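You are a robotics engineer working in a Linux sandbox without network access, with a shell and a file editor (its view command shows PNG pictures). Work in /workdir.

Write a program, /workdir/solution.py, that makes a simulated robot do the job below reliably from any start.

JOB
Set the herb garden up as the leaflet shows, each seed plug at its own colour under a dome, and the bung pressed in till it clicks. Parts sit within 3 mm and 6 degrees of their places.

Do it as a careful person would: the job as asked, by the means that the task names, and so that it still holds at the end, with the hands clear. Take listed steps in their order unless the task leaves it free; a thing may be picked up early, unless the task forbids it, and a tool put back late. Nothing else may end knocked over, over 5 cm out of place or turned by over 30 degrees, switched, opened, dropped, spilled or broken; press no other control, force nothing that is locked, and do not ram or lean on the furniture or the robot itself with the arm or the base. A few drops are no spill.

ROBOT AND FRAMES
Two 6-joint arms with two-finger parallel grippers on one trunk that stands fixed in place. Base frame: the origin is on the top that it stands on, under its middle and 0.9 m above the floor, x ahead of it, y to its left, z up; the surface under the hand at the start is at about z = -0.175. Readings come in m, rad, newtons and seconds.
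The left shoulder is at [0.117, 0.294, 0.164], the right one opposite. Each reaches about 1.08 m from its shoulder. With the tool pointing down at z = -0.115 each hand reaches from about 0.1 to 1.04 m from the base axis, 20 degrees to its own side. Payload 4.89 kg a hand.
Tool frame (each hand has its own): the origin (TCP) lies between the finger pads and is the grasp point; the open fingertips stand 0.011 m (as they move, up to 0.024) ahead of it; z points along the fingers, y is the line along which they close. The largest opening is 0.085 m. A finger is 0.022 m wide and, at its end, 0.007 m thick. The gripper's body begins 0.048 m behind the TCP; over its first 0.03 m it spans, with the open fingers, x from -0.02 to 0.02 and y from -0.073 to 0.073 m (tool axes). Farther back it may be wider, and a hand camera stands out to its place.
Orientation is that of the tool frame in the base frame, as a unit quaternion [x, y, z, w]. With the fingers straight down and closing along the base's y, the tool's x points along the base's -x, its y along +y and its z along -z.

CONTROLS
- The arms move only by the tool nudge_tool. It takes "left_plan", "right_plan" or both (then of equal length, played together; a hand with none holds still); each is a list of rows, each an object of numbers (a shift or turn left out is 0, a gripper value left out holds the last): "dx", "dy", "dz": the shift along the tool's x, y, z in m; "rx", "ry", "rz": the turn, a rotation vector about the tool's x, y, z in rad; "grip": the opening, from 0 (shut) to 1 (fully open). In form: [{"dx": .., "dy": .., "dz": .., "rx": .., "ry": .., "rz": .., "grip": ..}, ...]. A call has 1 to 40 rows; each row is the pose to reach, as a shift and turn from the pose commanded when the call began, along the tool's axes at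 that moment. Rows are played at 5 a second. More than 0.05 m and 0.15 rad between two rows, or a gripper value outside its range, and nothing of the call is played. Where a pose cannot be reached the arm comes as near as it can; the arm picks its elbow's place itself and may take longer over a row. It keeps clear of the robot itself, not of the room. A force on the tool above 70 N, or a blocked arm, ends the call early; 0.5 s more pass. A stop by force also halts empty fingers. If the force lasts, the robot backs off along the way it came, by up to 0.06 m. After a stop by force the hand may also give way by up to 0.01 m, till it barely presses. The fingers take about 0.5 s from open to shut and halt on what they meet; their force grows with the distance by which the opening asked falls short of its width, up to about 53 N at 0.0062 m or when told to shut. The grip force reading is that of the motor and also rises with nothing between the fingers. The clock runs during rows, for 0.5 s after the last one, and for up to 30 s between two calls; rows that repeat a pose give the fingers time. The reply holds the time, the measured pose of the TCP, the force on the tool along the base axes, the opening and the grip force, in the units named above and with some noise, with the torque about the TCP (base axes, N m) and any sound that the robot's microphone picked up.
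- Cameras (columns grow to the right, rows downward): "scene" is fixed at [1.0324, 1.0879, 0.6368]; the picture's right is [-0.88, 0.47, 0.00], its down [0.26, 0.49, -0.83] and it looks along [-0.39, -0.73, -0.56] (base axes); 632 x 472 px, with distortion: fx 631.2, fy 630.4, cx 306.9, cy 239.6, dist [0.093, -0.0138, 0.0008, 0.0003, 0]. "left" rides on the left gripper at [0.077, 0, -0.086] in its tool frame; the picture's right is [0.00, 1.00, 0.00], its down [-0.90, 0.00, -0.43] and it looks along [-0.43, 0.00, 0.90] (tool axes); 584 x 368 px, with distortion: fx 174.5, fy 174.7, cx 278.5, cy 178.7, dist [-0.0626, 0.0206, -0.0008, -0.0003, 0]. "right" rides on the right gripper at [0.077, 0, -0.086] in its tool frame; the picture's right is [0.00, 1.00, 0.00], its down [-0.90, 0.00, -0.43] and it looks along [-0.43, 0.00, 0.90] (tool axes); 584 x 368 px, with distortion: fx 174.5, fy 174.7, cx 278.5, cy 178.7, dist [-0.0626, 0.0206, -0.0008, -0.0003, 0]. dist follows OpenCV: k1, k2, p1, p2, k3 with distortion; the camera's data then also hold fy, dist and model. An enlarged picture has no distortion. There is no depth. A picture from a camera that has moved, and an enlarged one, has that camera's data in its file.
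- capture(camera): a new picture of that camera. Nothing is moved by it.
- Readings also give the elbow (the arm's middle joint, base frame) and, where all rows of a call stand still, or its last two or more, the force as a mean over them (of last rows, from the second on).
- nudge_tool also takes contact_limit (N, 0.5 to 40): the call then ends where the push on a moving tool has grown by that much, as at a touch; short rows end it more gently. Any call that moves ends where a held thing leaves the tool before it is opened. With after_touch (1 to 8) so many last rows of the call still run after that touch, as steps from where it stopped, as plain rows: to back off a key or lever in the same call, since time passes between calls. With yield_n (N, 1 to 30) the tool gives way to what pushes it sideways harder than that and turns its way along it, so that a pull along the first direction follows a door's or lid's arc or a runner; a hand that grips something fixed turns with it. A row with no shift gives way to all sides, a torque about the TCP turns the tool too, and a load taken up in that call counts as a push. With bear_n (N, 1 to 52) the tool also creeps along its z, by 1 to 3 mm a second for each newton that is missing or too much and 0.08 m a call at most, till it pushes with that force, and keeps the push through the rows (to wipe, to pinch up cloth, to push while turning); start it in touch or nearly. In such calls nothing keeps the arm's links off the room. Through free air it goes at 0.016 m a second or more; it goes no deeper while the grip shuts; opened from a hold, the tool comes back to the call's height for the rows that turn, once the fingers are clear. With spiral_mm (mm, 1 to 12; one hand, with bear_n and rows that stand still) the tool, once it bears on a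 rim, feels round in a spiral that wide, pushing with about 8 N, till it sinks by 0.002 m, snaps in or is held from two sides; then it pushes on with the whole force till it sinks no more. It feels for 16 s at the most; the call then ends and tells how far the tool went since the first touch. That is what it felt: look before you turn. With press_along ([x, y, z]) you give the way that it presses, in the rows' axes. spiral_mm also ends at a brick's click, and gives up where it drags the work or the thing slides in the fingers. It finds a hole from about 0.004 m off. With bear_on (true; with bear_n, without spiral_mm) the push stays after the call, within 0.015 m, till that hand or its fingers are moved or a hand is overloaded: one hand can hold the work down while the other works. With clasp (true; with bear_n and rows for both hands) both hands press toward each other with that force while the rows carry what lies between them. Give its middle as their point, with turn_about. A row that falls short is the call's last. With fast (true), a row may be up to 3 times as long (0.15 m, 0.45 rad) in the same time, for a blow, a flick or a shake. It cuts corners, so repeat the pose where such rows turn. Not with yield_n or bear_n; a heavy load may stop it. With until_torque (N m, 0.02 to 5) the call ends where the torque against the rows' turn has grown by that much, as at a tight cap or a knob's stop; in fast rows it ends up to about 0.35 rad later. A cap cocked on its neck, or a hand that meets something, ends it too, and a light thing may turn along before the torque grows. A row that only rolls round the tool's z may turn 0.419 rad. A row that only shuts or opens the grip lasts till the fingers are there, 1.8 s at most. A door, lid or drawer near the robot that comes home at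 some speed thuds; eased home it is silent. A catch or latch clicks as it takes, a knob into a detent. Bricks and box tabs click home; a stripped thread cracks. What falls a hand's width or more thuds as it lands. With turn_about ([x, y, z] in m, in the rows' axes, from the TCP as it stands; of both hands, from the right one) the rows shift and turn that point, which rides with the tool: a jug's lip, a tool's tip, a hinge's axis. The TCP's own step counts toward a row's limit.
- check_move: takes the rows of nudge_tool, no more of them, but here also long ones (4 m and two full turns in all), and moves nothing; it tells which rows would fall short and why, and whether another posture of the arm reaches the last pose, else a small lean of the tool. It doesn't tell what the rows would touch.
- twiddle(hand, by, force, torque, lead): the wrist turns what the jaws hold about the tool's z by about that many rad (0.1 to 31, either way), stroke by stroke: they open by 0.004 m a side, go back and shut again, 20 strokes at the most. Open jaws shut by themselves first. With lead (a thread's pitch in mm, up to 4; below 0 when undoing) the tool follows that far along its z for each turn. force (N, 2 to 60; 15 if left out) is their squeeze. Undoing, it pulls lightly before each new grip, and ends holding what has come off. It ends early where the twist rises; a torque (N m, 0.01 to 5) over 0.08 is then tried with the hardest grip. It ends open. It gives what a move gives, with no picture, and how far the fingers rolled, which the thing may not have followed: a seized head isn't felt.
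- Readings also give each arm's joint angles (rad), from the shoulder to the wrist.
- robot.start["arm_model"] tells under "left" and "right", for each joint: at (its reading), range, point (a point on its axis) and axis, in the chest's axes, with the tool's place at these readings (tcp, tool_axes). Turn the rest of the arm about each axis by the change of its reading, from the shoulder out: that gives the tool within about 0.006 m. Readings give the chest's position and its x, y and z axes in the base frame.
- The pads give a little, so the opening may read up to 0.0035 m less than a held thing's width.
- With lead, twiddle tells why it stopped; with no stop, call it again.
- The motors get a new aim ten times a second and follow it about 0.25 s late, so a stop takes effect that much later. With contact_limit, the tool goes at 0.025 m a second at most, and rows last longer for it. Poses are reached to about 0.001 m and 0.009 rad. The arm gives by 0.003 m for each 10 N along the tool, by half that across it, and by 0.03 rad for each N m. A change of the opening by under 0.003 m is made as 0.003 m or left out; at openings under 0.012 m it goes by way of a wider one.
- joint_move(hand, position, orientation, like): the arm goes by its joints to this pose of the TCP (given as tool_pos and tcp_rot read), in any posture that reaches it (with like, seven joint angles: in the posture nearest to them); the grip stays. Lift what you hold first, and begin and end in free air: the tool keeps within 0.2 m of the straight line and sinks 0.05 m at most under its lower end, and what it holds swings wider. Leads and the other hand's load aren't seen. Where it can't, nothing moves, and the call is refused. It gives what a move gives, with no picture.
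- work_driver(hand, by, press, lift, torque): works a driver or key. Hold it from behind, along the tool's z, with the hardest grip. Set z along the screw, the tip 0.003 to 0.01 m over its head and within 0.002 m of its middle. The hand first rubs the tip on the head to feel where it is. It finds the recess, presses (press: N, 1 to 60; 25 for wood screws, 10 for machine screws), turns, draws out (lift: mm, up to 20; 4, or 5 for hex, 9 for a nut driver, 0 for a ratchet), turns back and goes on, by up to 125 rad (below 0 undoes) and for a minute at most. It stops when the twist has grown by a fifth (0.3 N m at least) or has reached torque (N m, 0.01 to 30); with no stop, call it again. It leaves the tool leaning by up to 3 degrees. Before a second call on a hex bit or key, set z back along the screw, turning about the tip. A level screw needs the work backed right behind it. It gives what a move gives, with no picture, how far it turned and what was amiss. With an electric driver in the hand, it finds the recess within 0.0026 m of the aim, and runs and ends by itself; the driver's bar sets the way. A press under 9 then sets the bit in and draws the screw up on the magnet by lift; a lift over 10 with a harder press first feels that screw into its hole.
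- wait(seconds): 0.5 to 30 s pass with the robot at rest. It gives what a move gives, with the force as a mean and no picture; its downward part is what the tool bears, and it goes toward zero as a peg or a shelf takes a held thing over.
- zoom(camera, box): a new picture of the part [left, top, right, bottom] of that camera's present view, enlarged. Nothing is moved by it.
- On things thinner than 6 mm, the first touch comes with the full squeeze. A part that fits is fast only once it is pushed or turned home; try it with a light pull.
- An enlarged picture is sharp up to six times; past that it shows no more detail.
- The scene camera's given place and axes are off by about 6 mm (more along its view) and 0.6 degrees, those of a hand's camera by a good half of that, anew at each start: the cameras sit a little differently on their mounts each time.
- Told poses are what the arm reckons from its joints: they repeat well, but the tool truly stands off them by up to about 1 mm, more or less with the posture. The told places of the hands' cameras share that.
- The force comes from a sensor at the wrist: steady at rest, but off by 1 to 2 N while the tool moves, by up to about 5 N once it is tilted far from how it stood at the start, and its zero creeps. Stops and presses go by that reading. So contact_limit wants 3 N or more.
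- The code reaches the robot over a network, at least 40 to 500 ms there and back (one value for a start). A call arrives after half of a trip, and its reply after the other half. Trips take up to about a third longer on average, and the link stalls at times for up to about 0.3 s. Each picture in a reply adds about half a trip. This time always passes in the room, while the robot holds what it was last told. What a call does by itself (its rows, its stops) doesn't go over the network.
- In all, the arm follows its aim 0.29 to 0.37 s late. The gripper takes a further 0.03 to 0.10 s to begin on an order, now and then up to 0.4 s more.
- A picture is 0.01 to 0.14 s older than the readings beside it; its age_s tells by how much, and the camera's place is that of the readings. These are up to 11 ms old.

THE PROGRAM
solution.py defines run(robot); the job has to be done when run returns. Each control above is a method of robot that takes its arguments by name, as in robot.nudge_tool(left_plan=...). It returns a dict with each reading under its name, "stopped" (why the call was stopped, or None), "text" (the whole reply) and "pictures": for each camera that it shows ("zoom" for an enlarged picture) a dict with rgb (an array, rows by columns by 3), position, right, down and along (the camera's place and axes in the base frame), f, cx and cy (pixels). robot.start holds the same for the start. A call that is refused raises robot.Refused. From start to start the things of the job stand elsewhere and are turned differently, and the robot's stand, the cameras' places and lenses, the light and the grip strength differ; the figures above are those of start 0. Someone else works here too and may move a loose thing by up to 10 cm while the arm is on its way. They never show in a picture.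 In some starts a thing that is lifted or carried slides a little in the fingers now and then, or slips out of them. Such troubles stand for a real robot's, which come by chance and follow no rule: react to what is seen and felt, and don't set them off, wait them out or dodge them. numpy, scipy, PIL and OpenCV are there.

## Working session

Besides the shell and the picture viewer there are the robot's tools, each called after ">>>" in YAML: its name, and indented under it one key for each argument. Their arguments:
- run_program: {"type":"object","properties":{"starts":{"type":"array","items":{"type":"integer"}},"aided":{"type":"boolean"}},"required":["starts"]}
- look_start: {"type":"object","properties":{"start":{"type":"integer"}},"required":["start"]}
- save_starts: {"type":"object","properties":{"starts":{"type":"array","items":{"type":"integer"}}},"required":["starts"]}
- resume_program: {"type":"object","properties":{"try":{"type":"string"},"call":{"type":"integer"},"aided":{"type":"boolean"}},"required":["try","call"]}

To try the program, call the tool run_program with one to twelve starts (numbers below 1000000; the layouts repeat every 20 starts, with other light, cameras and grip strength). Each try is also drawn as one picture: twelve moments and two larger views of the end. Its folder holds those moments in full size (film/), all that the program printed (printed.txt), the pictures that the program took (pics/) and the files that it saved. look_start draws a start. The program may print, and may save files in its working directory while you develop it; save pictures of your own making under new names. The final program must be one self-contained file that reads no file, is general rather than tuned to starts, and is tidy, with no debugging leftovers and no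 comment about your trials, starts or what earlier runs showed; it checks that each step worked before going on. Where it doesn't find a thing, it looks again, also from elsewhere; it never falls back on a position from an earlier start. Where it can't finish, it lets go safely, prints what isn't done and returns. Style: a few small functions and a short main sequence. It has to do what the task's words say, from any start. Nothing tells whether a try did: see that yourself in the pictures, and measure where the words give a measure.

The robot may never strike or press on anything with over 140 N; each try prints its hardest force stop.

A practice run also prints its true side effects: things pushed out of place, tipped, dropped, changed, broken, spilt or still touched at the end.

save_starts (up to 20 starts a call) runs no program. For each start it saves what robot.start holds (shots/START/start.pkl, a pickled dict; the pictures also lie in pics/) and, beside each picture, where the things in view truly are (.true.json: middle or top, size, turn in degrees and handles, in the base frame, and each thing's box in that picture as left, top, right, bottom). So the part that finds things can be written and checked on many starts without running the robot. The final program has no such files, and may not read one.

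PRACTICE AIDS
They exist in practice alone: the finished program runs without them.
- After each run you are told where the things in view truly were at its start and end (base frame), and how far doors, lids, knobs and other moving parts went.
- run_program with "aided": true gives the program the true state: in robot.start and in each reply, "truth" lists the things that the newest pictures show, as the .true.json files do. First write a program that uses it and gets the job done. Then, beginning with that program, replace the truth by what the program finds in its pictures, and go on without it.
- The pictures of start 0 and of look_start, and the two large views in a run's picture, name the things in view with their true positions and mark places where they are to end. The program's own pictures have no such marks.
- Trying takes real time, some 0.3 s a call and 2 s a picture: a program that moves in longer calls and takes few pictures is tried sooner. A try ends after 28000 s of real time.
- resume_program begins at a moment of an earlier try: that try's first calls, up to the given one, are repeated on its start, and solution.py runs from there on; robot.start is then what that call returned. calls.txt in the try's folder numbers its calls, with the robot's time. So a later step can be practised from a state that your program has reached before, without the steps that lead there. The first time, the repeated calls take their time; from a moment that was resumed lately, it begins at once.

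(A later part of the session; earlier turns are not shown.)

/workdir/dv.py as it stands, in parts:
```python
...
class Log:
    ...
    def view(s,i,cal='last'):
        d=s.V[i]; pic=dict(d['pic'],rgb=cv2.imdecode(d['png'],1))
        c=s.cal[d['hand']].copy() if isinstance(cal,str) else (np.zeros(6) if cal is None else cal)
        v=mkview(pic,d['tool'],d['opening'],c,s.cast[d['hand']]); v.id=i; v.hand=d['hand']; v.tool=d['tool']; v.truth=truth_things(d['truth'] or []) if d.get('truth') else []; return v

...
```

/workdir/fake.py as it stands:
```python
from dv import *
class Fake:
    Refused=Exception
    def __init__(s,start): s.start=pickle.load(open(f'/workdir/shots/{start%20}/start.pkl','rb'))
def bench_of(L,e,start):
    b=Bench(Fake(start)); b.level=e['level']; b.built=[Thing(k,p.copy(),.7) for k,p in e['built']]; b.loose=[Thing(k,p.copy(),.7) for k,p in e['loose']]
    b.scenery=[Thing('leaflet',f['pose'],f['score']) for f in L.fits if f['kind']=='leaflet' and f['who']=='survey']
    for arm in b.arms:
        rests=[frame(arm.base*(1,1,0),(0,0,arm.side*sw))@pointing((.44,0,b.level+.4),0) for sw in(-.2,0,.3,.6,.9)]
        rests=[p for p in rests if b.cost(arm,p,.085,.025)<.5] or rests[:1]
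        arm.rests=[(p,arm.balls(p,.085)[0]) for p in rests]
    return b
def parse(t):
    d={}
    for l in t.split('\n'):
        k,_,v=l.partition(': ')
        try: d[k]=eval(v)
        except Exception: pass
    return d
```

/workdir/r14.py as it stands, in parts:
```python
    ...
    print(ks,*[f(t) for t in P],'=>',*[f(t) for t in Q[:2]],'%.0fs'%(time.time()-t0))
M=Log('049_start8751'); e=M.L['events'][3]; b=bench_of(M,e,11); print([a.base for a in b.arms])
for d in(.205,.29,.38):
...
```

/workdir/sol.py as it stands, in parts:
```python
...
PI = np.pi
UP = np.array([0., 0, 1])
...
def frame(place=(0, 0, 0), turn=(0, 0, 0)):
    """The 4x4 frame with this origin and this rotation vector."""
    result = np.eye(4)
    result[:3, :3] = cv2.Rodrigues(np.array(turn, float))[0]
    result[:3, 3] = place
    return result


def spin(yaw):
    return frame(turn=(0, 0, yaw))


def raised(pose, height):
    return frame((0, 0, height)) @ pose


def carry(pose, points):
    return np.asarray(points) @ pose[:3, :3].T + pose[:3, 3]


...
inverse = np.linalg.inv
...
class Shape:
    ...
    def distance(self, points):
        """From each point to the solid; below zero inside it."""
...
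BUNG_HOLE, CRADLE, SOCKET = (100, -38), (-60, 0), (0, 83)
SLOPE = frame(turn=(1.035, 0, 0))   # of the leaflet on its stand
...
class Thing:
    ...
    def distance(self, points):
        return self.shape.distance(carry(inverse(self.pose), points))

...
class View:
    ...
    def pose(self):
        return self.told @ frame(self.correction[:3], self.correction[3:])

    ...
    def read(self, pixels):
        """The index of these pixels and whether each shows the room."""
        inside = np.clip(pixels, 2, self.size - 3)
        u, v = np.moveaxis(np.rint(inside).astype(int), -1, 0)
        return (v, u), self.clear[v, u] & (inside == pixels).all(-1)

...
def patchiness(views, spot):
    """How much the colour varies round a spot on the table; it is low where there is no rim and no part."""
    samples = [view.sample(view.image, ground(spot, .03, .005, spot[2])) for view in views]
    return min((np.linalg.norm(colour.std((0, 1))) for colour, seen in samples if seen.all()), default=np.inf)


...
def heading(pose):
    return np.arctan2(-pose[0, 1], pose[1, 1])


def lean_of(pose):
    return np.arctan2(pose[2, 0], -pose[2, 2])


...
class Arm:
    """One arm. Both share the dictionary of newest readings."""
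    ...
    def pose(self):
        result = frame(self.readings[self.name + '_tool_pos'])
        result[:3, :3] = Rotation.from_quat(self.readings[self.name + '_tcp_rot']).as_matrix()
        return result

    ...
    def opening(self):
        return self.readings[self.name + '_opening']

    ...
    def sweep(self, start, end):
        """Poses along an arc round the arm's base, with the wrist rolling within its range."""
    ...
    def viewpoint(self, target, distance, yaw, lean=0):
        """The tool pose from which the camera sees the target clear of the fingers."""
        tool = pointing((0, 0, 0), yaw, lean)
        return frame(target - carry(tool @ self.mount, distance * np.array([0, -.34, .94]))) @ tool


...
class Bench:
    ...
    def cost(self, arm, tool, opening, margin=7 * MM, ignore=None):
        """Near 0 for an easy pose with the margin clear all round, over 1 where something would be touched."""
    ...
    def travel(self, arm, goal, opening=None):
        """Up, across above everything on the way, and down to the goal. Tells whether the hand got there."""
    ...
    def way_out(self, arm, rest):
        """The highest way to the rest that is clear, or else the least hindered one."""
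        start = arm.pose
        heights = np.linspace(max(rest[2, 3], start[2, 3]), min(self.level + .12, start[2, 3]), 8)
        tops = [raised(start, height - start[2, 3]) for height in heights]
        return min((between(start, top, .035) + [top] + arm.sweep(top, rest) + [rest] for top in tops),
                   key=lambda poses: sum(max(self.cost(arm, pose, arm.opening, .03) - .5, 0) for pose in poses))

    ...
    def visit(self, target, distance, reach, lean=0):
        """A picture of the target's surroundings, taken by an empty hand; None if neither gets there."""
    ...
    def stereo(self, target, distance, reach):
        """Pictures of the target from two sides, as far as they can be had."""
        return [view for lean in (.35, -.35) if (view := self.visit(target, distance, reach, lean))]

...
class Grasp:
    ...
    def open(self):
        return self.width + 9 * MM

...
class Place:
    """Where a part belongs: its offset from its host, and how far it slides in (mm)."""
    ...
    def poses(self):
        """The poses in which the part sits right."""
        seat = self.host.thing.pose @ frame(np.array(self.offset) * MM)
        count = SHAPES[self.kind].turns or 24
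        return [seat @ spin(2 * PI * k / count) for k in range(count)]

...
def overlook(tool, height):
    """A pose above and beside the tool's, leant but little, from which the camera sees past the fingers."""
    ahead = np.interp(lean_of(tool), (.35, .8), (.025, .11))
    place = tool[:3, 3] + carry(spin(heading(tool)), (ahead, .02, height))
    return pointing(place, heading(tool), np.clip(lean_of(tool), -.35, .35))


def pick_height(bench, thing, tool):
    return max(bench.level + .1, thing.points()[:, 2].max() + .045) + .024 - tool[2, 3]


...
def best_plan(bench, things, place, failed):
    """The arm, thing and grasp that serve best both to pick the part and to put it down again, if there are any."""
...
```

```bash
cd /workdir && cat > r15.py <<'E'
from fake import *
M=Log('049_start8751'); e=M.L['events'][3]
def setup(e=e,k=26):
    b=bench_of(M,e,11)
    b.scenery.append(Thing('lee',b.scenery[0].pose@inverse(SLOPE)))
    def put(a,p): a.readings[a.name+'_tool_pos']=p[:3,3].tolist(); a.readings[a.name+'_tcp_rot']=Rotation.from_matrix(p[:3,:3]).as_quat().tolist()
    def follow(a,poses,opening=None,**k): put(a,poses[-1]); return True
    Arm.follow=follow; Arm.look=lambda a,p=None:(a.name,(a.pose[:3,3]*1000).round(),round(heading(a.pose),1),round(lean_of(a.pose),2))
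    for a in b.arms: put(a,a.rests[2][0]); a.readings[a.name+'_opening']=.04; a.readings['stopped']=None
    v=M.V[k]; put(b.arms[v['hand']=='right'],v['tool']); return b
T=np.array([.088,.29,.022])
b=setup(); print([(M.V[k]['hand'],(M.V[k]['tool'][:3,3]*1000).round(),round(heading(M.V[k]['tool']),1)) for k in(25,26)])
t0=time.process_time(); print('close',b.stereo(np.array([.0918,.2952,.017]),.205,.05),time.process_time()-t0)
t0=time.process_time(); print('station',setup().visit(np.array([.047,.274,0]),.38,.16),time.process_time()-t0)
b.spots=[carry(b.built[0].pose@spin(k*PI/12),(.2,0,0)) for k in(2,8)]
p=Thing('pump',frame((.088,.29,0)),.7,True); b.loose.append(p)
place=Place('pump',Place('tank',None,(0,0,0),0,b.built[0]),(*CRADLE,12),10); failed=[]
for _ in range(4):
    pl=best_plan(b,[p],place,failed)
    if not pl: print('no plan'); break
    ok=b.travel(pl.arm,overlook(pl.tool,pick_height(b,p,pl.tool)))
    print('%.2f'%pl.cost,pl.arm.name,round(heading(pl.tool),2),round(lean_of(pl.tool),2),None if pl.rest is None else pl.rest[:3,3].round(3),ok); failed.append(pl.tool)
    if ok and pl.rest is not None:
        pl.arm.follow([pl.tool]); print('  to rest',b.travel(pl.arm,raised(pl.rest,.03)))
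vs=[M.view(i) for i in range(6)]
for k in range(24):
    s=carry(b.built[0].pose@spin(k*PI/12),(.2,0,0)); print((s[:2]*1000).round(),'%.1f'%patchiness(vs,s),'%.0f'%(1000*min(o.distance(s+.02*UP) for o in b.things if o is not p)),end='; ')
E
python3 r15.py
```

```text
[('left', array([216., 150., 205.]), np.float64(-0.5)), ('left', array([ 94., 192., 237.]), np.float64(0.5))]
close [] 1.0127023069999999
station None 0.3255453619999997
0.89 left -0.26 0.8 [0.412 0.206 0.041] False
0.92 left -1.57 0.8 [0.412 0.206 0.041] False
1.00 left -0.79 0.8 [0.412 0.206 0.041] False
1.25 left -1.31 0.8 [0.412 0.206 0.041] False
[450. 117.] 10.1 47; [430. 165.] 13.6 67; [398. 206.] 11.3 58; [356. 238.] 16.9 47; [308. 257.] 27.2 48; [256. 264.] 15.1 34; [205. 257.] 12.3 69; [156. 236.] 8.6 99; [115. 204.] 8.5 107; [ 84. 163.] 7.1 77; [ 64. 114.] 10.9 58; [58. 63.] 25.1 67; [65. 11.] 26.2 74; [ 85. -37.] 22.2 67; [117. -78.] 5.5 58; [ 159. -110.] 29.6 44; [ 207. -130.] 19.9 5; [ 259. -136.] 38.5 21; [ 310. -129.] 61.5 10; [ 359. -109.] 19.0 -2; [400. -77.] 38.0 20; [431. -35.] 12.5 54; [451.  13.] 8.4 46; [458.  65.] 9.5 40; 
```

```bash
cd /workdir && cat > r16.py <<'E'
exec(open('r15.py').read().split("T=np.array")[0])
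b=setup(); a=b.arms[0]
for yaw in(-.5,-1.,-1.5):
    g=a.viewpoint(np.array([.0918,.2952,.017]),.205,yaw,.35); print('goal',(g[:3,3]*1000).round(),yaw)
    for h in(.15,.24,.35):
        ends=[raised(p,max(h-p[2,3],0)) for p in(a.pose,g)]
        print('  ',h,' '.join('%.1f'%b.cost(a,p,.04) for p in ends[:1]+a.sweep(*ends)))
print('to rests',[setup().travel(*(lambda b:(b.arms[0],b.arms[0].rests[k][0]))(setup())) for k in range(len(a.rests))])
for k in range(len(a.rests)):
    b=setup(); print(k,b.travel(b.arms[0],b.arms[0].rests[k][0]),' '.join('%.1f'%b.cost(a,p,.04) for p in setup().way_out(setup().arms[0],a.rests[k][0])))
b=setup(k=25); print('from 25',b.stereo(np.array([.0918,.2952,.017]),.205,.05))
print([(v['hand'][0]) for v in M.V[24:70]])
E
python3 r16.py
```

```text
goal [174. 250. 108.] -0.5
   0.15 0.0 0.0 9.0 9.0 9.0 9.0 9.0 9.0 9.0 9.0 9.0 0.0 0.0 0.0
   0.24 0.0 0.0 9.0 9.0 9.0 9.0 9.0 9.0 9.0 9.0 9.0 0.0 0.0 0.0
   0.35 0.0 0.0 9.0 9.0 9.0 9.0 9.0 9.0 9.0 9.0 9.0 0.0 0.0 0.0
goal [143. 216. 108.] -1.0
   0.15 0.0 0.0 9.0 9.0 9.0 9.0 9.0 9.0 9.0 9.0 9.0 9.0 0.0 0.0 0.0 0.0 0.0 0.0
   0.24 0.0 0.0 9.0 9.0 9.0 9.0 9.0 9.0 9.0 9.0 9.0 9.0 0.0 0.0 0.0 0.0 0.0 0.0
   0.35 0.0 0.0 9.0 9.0 9.0 9.0 9.0 9.0 9.0 9.0 9.0 9.0 0.0 0.0 0.0 0.0 0.0 0.0
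goal [ 99. 201. 108.] -1.5
   0.15 0.0 0.0 9.0 9.0 9.0 9.0 9.0 9.0 9.0 9.0 9.0 9.0 9.0 9.0 9.0 0.0 0.0 0.0 0.0 0.0 0.0 0.0
   0.24 0.0 0.0 9.0 9.0 9.0 9.0 9.0 9.0 9.0 9.0 9.0 9.0 9.0 9.0 9.0 0.0 0.0 0.0 0.0 0.0 0.0 0.0
   0.35 0.0 0.0 9.0 9.0 9.0 9.0 9.0 9.0 9.0 9.0 9.0 9.0 9.0 9.0 9.0 0.0 0.0 0.0 0.0 0.0 0.0 0.0
to rests [np.True_, np.True_, np.True_, np.True_, np.True_]
0 True 0.0 0.0 0.0 0.0 0.0 0.0 0.0 0.0 0.0 0.0 0.0 0.0 0.0 0.0 0.0 0.0 0.0 0.0 0.0 0.0 0.0 0.0 0.0 0.0 0.0 0.0
1 True 0.0 0.0 0.0 0.0 0.0 0.0 0.0 0.0 0.0 0.0 0.0 0.0 0.0 0.0 0.0 0.0 0.0 0.0 0.0 0.0 0.0 0.0 0.0 0.0 0.0 0.0 0.0 0.0
2 True 0.0 0.0 0.0 0.0 0.0 0.0 0.0 0.0 0.0 0.0 0.0 0.0 0.0 0.0 0.0 0.0 0.0 0.0 0.0 0.0 0.0 0.0 0.0 0.0 0.0 0.0 0.0 0.0 0.0 0.0 0.0 0.0
3 True 0.0 0.0 0.0 0.0 0.0 0.0 0.0 0.0 0.0 0.0 0.0 0.0 0.0 0.0 0.0 0.0 0.0 0.0 0.0 0.0 0.0 0.0 0.0 0.0 0.0 0.0 0.0 0.0 0.0 0.0 0.0 0.0 0.0 0.0 0.0
4 True 0.0 0.0 0.0 0.0 0.0 0.0 0.0 0.0 0.0 0.0 0.0 0.0 0.0 0.0 0.0 0.0 0.0 0.0 0.0 0.0 0.0 0.0 0.0 0.0 0.0 0.0 0.0 0.0 0.0 0.0 0.0 0.0 0.0 0.0 0.0 0.0 0.0 0.0
from 25 [('left', array([174., 250., 108.]), np.float64(-0.5), np.float64(0.35))]
['l', 'l', 'l', 'l', 'l', 'l', 'r', 'l', 'r', 'l', 'l', 'r', 'r', 'l', 'l', 'r', 'l', 'l', 'l', 'l', 'l', 'l', 'l', 'l', 'l', 'l', 'r', 'r', 'r', 'r', 'r', 'r', 'r', 'r', 'r', 'l', 'l', 'l', 'l', 'l', 'l', 'l', 'l', 'l', 'l', 'r']
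```

```bash
cd /workdir && md5sum solution.py final_044.py && diff -rq src src_bak_048; wc -l src/*.py && ls | head -100
```

```text
99a26a45213acaee575167b7fe6b2fa4  solution.py
99a26a45213acaee575167b7fe6b2fa4  final_044.py
  249 src/a_kit.py
  416 src/b_sight.py
  196 src/c_arm.py
  351 src/d_job.py
  504 src/e_main.py
 1716 total
armtest.py
b2.py
b3.py
bm.py
build.sh
bungs.pkl
bv.py
c1.py
cal1.pkl
ch.py
dev.py
dry.py
dv.py
e1.py
e2.py
e3.py
ed.py
exp.py
explore_base.py
fake.py
fin.py
fin1.py
fin2.py
final_044.py
geo.py
inject.py
m1.py
m2.py
m3.py
m4.py
m5.py
m6.py
m7.py
mkres.py
mont.py
o0.txt
o1.txt
pics
r11.py
r12.py
r13.py
r14.py
r15.py
r16.py
res.py
retries.py
runs
sheet.py
short.py
shots
sm.py
sol.py
sol_old.py
solution.py
src
src_bak_022
src_bak_025
src_bak_031
src_bak_036
src_bak_043
src_bak_048
start0
strip.py
surveys.pkl
t1.py
t10.py
t11.py
t12.py
t13.py
t14.py
t15.py
t16.py
t17.py
t18.py
t19.py
t2.py
t20.py
t21.py
t22.py
t23.py
t24.py
t25.py
t26.py
t27.py
t28.py
t29.py
t3.py
t30.py
t31.py
t32.py
t33.py
t34.py
t35.py
t36.py
t37.py
t38.py
t39.py
t4.py
t40.py
```

```bash
cd /workdir && cat src/d_job.py
```

```text
# ---------------------------------------------------------------- the table

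SMALL = ('pump', 'cup', 'dome', 'bung', *SEEDS)
BODY = Shape(cone('any', 60, 60, 0, 900), *[cone('any', 80, 80, 0, 230, 60, y) for y in (-420, 420)],
             block('any', 360, 3000, -900, -5))
HAND = len(gripper_balls(0))


class Bench:
    """The robot and what it knows of the table."""

    def __init__(self, robot):
        readings = dict(robot.start)
        self.arms = [Arm(robot, name, readings) for name in ('left', 'right')]
        self.loose, self.built, self.scenery = [], [], []
        self.missing = []   # loose things that are no longer where they were
        self.faint = []     # finds that a closer look did not bear out
        self.spots = []     # level places where a part may be put down
        self.level = None

    @property
    def things(self):
        return self.loose + self.built + self.scenery

    def other(self, arm):
        return self.arms[arm.side > 0]

    def cost(self, arm, tool, opening, margin=7 * MM, ignore=None):
        """Near 0 for an easy pose with the margin clear all round, over 1 where something would be touched."""
        posture = arm.balls(tool, opening)
        if posture is None:
            return 9
        balls, roll = posture
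        room = [(thing.distance(balls[:, :3]) - balls[:, 3]).min() for thing in self.things if thing is not ignore]
        room += [(BODY.distance(balls[:HAND + 18, :3]) - balls[:HAND + 18, 3]).min(),
                 max((apart(balls, parked) - .03 for _, parked in self.other(arm).rests), default=1),
                 (balls[:, 2] - balls[:, 3]).min() - self.level + margin / 2]
        return min(max(1 - min(room) / margin, 0), 8) + .02 * abs(roll) + .2 * max(abs(roll) - 2.5, 0)

    def travel(self, arm, goal, opening=None):
        """Up, across above everything on the way, and down to the goal. Tells whether the hand got there."""
        start = arm.pose
        load = gripper_balls(arm.opening)[:48:4, :3]
        if arm.held:
            load = np.vstack([load, carry(arm.hold, arm.held.shape.rims[::2, :3])])

        def route(height):
            ends = [raised(pose, max(height - pose[2, 3], 0)) for pose in (start, goal)]
            return ends[:1] + arm.sweep(*ends)

        def is_clear(poses, limit):
            points = np.vstack([carry(pose, load) for pose in poses])
            return (points[:, 2].min() > self.level + .072
                    and all(thing.distance(points).min() > .022 for thing in self.loose + self.built)
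                    and all(self.cost(arm, pose, arm.opening) < limit for pose in poses[1:]))

        heights = np.arange(min(start[2, 3], goal[2, 3]), self.level + .42, .02)
        limits = (max(min(self.cost(arm, goal, arm.opening), .9) + .1, .5), .7)
        routes = (route(height) for limit, height in product(limits, heights) if is_clear(route(height), limit))
        poses = next(routes, None)
        if poses is None or not self.make_way(arm, poses + [goal]):
            return False
        if gap(arm.pose, start) > .02:
            return self.travel(arm, goal, opening)
        poses = between(start, poses[0], .03) + poses + poses[-1:] + between(poses[-1], goal, .03) + [goal] * 2
        arm.follow(poses, opening)
        if arm.overloaded:
            self.scenery.append(Thing('obstacle', frame(arm.pose[:3, 3])))
        return gap(arm.pose, goal) < 6 * MM

    def way_out(self, arm, rest):
        """The highest way to the rest that is clear, or else the least hindered one."""
        start = arm.pose
        heights = np.linspace(max(rest[2, 3], start[2, 3]), min(self.level + .12, start[2, 3]), 8)
        tops = [raised(start, height - start[2, 3]) for height in heights]
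        return min((between(start, top, .035) + [top] + arm.sweep(top, rest) + [rest] for top in tops),
                   key=lambda poses: sum(max(self.cost(arm, pose, arm.opening, .03) - .5, 0) for pose in poses))

    def make_way(self, arm, poses, mutual=True):
        """Sends the other arm to a rest from which it does not hinder these poses. Tells whether they are free."""
        other = self.other(arm)
        needed = np.vstack([posture[0] for pose in poses if (posture := arm.balls(pose, .085))] or [[9] * 4])
        rest, _ = max(other.rests, key=lambda rest: min(apart(needed, rest[1]), .08) - .01 * gap(rest[0], other.pose))
        if gap(other.pose, rest) < .02:
            return True
        route = self.way_out(other, rest)
        if mutual and any(gap(arm.pose, pose) < .02 for pose, _ in arm.rests):
            self.make_way(other, route, False)
        other.follow(route)
        posture = other.balls(other.pose, .085)
        return posture is None or apart(needed, posture[0]) > 0

    def withdraw(self):
        """Takes both hands up and aside."""
        for arm in self.arms:
            if arm.rests:
                self.travel(arm, arm.rests[len(arm.rests) // 2][0])

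    def survey(self):
        """Finds the table, the leaflet and the tank, trues both cameras and notes the loose parts."""
        guess = self.arms[0].pose[2, 3] - .32
        views = [view for arm in self.arms for view in arm.look_round(raised(arm.pose, .1))]
        self.level = table_height(views, guess) - 4 * MM
        self.scenery = find_leaflet(views, self.level)
        for arm in self.arms:
            rests = [frame(arm.base * (1, 1, 0), (0, 0, arm.side * swing)) @ pointing((.44, 0, self.level + .4), 0)
                     for swing in (-.2, 0, .3, .6, .9)]
            rests = [pose for pose in rests if self.cost(arm, pose, .085, .025) < .5] or rests[:1]
            arm.rests = [(pose, arm.balls(pose, .085)[0]) for pose in rests]
        if not (self.scenery and self.measure_tank(views)):
            self.withdraw()
            views += [view for arm in self.arms for view in arm.look_round(arm.pose)]
            self.scenery = self.scenery or find_leaflet(views, self.level)
            if not self.measure_tank(views):
                raise Stuck('the tank was not found')
        tank, views = self.built[0], [view.develop() for view in views]
        self.level = tank.pose[2, 3]
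        ring = [carry(tank.pose @ spin(k * PI / 12), (.2, 0, 0)) for k in range(24)]
        self.spots = sorted(ring, key=lambda spot: patchiness(views, spot))[:8]
        for leaflet in self.scenery[:1]:
            fit(leaflet, views, (12, 8, 4), STANDING + (0, 0, 0, .02, 0, 0, 0, 0))
            self.scenery.append(Thing('lee', leaflet.pose @ inverse(SLOPE)))
        views = [view.without([tank]) for view in views]
        for kind in GRASPS:
            found = find(kind, views, self.level + 3 * MM, 8 if kind in ('cup', 'dome', 'post') else 4)
            self.note(thing for thing in found if thing.score > .22)
        self.take_stock()
        return tank

    def take_stock(self):
        """Looks closer at the crowd of small parts and at faint finds. The tall post must be known from the outset."""
        crowd = np.median([thing.middle for thing in self.loose if thing.kind in SMALL] or [self.guide.middle], axis=0)
        if view := self.visit(crowd, .36, .16):
            self.scan(view, SMALL, crowd, .22)
        self.faint = sorted((thing for thing in self.loose if not thing.is_distinct), key=lambda thing: -thing.score)
        self.loose = [thing for thing in self.loose if thing.is_distinct]
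        for thing in self.faint:
            if thing.kind in self.lacking and (view := self.visit(thing.middle, .36, .16)):
                self.scan(view, self.lacking, thing.middle, .22)
        self.candidates('post')

    @property
    def lacking(self):
        return Counter(KIT) - Counter(thing.kind for thing in self.loose + self.built)

    def measure_tank(self, views):
        """Finds the tank by its outline and trues both cameras on it. Tells whether that worked."""
        found = find('tank', [view.plain() for view in views], self.level, 3)
        self.built = [tank for tank in found if tank.score > .4][:1]
        return bool(self.built) and all(self.true_camera(arm, self.built[0]) for arm in self.arms)

    def true_camera(self, arm, tank):
        """Fits the camera's colour cast and mounting to pictures of the tank from several sides."""
        views, middle = [], carry(tank.pose, (0, .01, .05))
        for yaw, lean in ((-1.9, .35), (-.6, -.35), (.6, .35), (1.9, -.35)):
            poses = [arm.viewpoint(middle, .3, yaw * turn, lean * tilt) for turn in (1, .6) for tilt in (1, -1, 0)]
            pose = next((pose for pose in poses if self.cost(arm, pose, .085, .02) < .5), None)
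            if pose is not None and self.travel(arm, pose):
                views.append(arm.look(tank.points()))
        if len(views) < 2:
            return False
        arm.cast[:] = colour_cast(views, tank)
        views = [view.develop() for view in views]
        return fit(tank, views, (20, 12, 8, 5, 3, 2, 1.5, 1), STANDING, camera=arm.correction).score > .4

    def note(self, found):
        """Enters finds among the loose things, in the stead of what was noted at their places."""
        def weight(thing):
            return thing.score * (1.5 if thing.shape.turns == 1 or thing.tilt > .3 else 1)

        for thing in sorted(found, key=weight):
            if self.is_in_range(thing.middle) and not self.is_on_garden(thing):
                rivals = [other for other in self.loose if thing.overlaps(other) or other.overlaps(thing)]
                if all((other.kind == thing.kind and other.tilt < .3) or weight(other) < weight(thing)
                       for other in rivals):
                    self.loose = [other for other in self.loose if other not in rivals] + [thing]

    def scan(self, view, kinds, centre, reach):
        for kind in kinds:
            found = find(kind, [view], self.level + 3 * MM, 5, centre, reach)
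            self.note(thing for thing in found if thing.is_distinct)

    def visit(self, target, distance, reach, lean=0):
        """A picture of the target's surroundings, taken by an empty hand; None if neither gets there."""
        def effort(way):
            arm, pose = way
            return (self.cost(arm, pose, arm.opening, .02) + gap(arm.pose, pose) / 5 + abs(pose[1, 3] - arm.base[1]) / 4
                    + abs(wrap(heading(pose) - heading(arm.pose))) / 30)

        ways = [(arm, arm.viewpoint(target, distance, yaw, lean))
                for arm in self.arms if not arm.held for yaw in np.arange(-3, 3.1, .5)]
        for arm, pose in sorted(ways, key=effort)[:3]:
            if self.cost(arm, pose, arm.opening, .02) < .6 and self.travel(arm, pose):
                return arm.look(around(target, reach))
        return None

    def stereo(self, target, distance, reach):
        """Pictures of the target from two sides, as far as they can be had."""
        return [view for lean in (.35, -.35) if (view := self.visit(target, distance, reach, lean))]

    def is_possible(self, thing):
        """Whether the thing rests on something and runs into nothing."""
        points = thing.points()
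        foot = points[:, 2].min() - self.level
        gaps = {other: other.distance(points) for other in self.things}
        hollow = ('deck', 'cup') if thing.kind in SEEDS else ('deck',)
        is_borne = foot < 17 * MM or min(map(min, gaps.values())) < 4 * MM
        return (is_borne and foot > -5 * MM and self.is_in_range(thing.middle)
                and all(np.mean(gaps[other] < -2 * MM) < .1 for other in gaps if other.kind not in hollow))

    def recheck(self, views, centre):
        """Follows the loose things round the centre; those that are gone are noted as missing."""
        for thing in [thing for thing in self.loose if np.linalg.norm(thing.middle - centre) < .16]:
            others = [other for other in self.built + self.loose if other is not thing]
            if any(view.sample(view.clear, thing.points())[1].all() for view in views):
                seen = fit(copy(thing), [view.plain() for view in views], (8, 4, 2, 1), LOOSE, others)
                if seen.score > .3:
                    thing.pose = seen.pose
                else:
                    self.miss(thing)

    def guesses(self, last, views, reach):
        """The poses in which a thing may lie near its last one, the likeliest first."""
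        known, guide = self.built + self.loose, self.guide
        views = [view.without(known) for view in views]
        floors = [self.level + 3 * MM]
        if guide.distance(np.r_[last.middle[:2], guide.middle[2]]) < reach + .04:
            floors.append(guide.pose[2, 3] + (6 if guide.kind == 'deck' else 12) * MM)
        count = 6 if reach > .1 else 14
        found = [thing for view, floor in product(views, floors)
                 for thing in find_fallen(last.kind, view, np.r_[last.middle[:2], floor], reach, count)]
        found += [last] if views else []
        for thing in found:
            fit(thing, views, (8, 5, 3, 1.5, 1, .6), FALLEN, self.built)
            steady = min(abs(thing.tilt - tilt) for tilt in (0, 1.37, 1.53, PI)) < .1
            thing.score = all_round(thing, views, known) * (1 if steady else .87)
            if thing.kind in ('pump', *SEEDS) and reach < .1:
                thing.score *= .5 + .5 * np.mean([tip_shown(thing, view, known) for view in views])
        return sorted(filter(self.is_possible, found), key=lambda thing: -thing.score)

    def seek(self, last):
        """Looks for a thing that may now lie in any way near its last pose: first widely, then closely."""
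        centre, span, spots = np.r_[last.middle[:2], self.level + .03], last.shape.span, []
        views = self.stereo(centre, .29, .15)
        self.recheck(views, centre)
        for rough in self.guesses(copy(last), views, .16):
            is_new = all(np.linalg.norm(rough.middle - spot) > .035 for spot in spots)
            if is_new and rough.score > .15 and len(spots) < 3:
                spots.append(rough.middle)
                views = self.stereo(rough.middle, .18 + span, 1.3 * span + .015)
                for thing in self.guesses(rough, views, span / 2 + .01)[:1]:
                    if thing.score > .4:
                        thing.sought = True
                        self.loose.append(thing)
                        return True
        return False

    def miss(self, thing):
        """Strikes the thing off, to be looked for afresh; as a last resort if it may have been a false find."""
        self.loose = [other for other in self.loose if other is not thing]
        (self.missing if thing.score > .5 or thing.sought else self.faint).append(thing)

    def candidates(self, kind):
        """The loose things of a kind. While none is known, the hands look over the table bit by bit."""
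        def known():
            return [thing for thing in self.loose if thing.kind == kind]

        for thing in [thing for thing in self.missing if thing.kind == kind]:
            if kind in self.lacking:
                self.missing.remove(thing)
                self.seek(thing)
        centre = self.built[0].pose[:3, 3]
        stations = [spot for spot in ground(centre, .42, .21, self.level).reshape(-1, 3) if self.is_in_range(spot, .5)]
        stations.sort(key=lambda spot: np.linalg.norm(spot - centre))
        for spot in stations:
            if not known() and (view := self.visit(spot, .38, .16)):
                self.scan(view, self.lacking, spot, .22)
        for spot in [thing.pose[:3, 3] for thing in self.faint if thing.kind == kind] + stations:
            if not known():
                self.seek(Thing(kind, frame(spot)))
        return known()

    def is_in_range(self, point, reach=.6):
        """Whether the point is on the open table round the tank."""
        spot = np.r_[point[:2], self.level + .01]
        return (np.linalg.norm(spot - self.built[0].pose[:3, 3]) < reach and spot[0] > -.05
                and all(solid.distance(spot) > 0 for solid in (BODY, *self.scenery)))

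    def is_on_garden(self, thing):
        return (abs(carry(inverse(self.built[0].pose), thing.middle)[:2]) < (.14, .08)).all()

    def take(self, thing):
        """Strikes the thing off, and remembers the level place that it leaves free."""
        self.loose.remove(thing)
        foot = thing.points()[:, 2].min()
        if foot < self.level + 8 * MM and thing.kind != 'post' and not self.is_on_garden(thing):
            offsets = [(-.06, 0, 0), (0, 0, 0), (.06, 0, 0)] if thing.kind == 'deck' else [thing.shape.middle]
            self.spots += [np.r_[spot[:2], foot] for spot in carry(thing.pose, offsets)]

    def free_spots(self, thing):
        """Level places near the thing with much room round them."""
        def room(spot):
            return min(other.distance(spot + .02 * UP) for other in self.things if other is not thing)

        spots = sorted(self.spots, key=lambda spot: min(room(spot), .11) - .1 * np.linalg.norm(spot - thing.middle))
        return [spot for spot in spots[-6:] if room(spot) > .03]

    @property
    def guide(self):
        """The part by which the garden is followed."""
        return next((thing for thing in self.built if thing.kind == 'deck'), self.built[0])

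    def track(self, view, cover=()):
        """Follows the garden by its deck, should it have been nudged. Tells whether it is still about there."""
        guide = self.guide
        seen, others = Thing(guide.kind, guide.pose), [thing for thing in (*self.built, *cover) if thing is not guide]
        if guide.kind == 'deck':
            seen = max((fit(copy(seen), [view], (*coarse, 1, .6), SEATED, others) for coarse in ((4, 2), (1.5,))),
                       key=lambda deck: deck.score)
        if judge(seen, [view], others, .03) < (.33 if guide.kind == 'deck' else .12):
            return False
        self.shift(seen.pose @ inverse(guide.pose))
        return True

    def shift(self, change):
        for thing in self.built:
            thing.pose = change @ thing.pose

    def regard(self):
        """A picture of the whole garden, which is searched for and measured anew."""
        tank, guide = self.built[0], self.guide
        for distance, reach in ((.3, .14), (.38, .22), (.44, .3)):
            if view := self.visit(guide.pose[:3, 3], distance, reach):
                found = [copy(guide), *find(guide.kind, [view], guide.pose[2, 3], 4, guide.pose[:3, 3], .3)]
                for seen in found:
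                    seen.pose = raised(seen.pose, guide.pose[2, 3] - seen.pose[2, 3])
                    others = [Thing(thing.kind, seen.pose @ inverse(guide.pose) @ thing.pose)
                              for thing in self.built if thing is not guide]
                    fit(seen, [view], (4, 2, 1, .6), SEATED, others=others)
                best = max(found, key=lambda seen: seen.score)
                if best.score > .4:
                    self.shift(best.pose @ inverse(guide.pose))
                    if fit(tank, [view], (1.5, 1, .6), SEATED, others=self.built[1:]).score > .25:
                        return view
        raise Stuck('the garden was not found as it had been left')


def apart(balls, others):
    return (np.linalg.norm(balls[:, None, :3] - others[:, :3], axis=2) - balls[:, 3:] - others[:, 3]).min()
```

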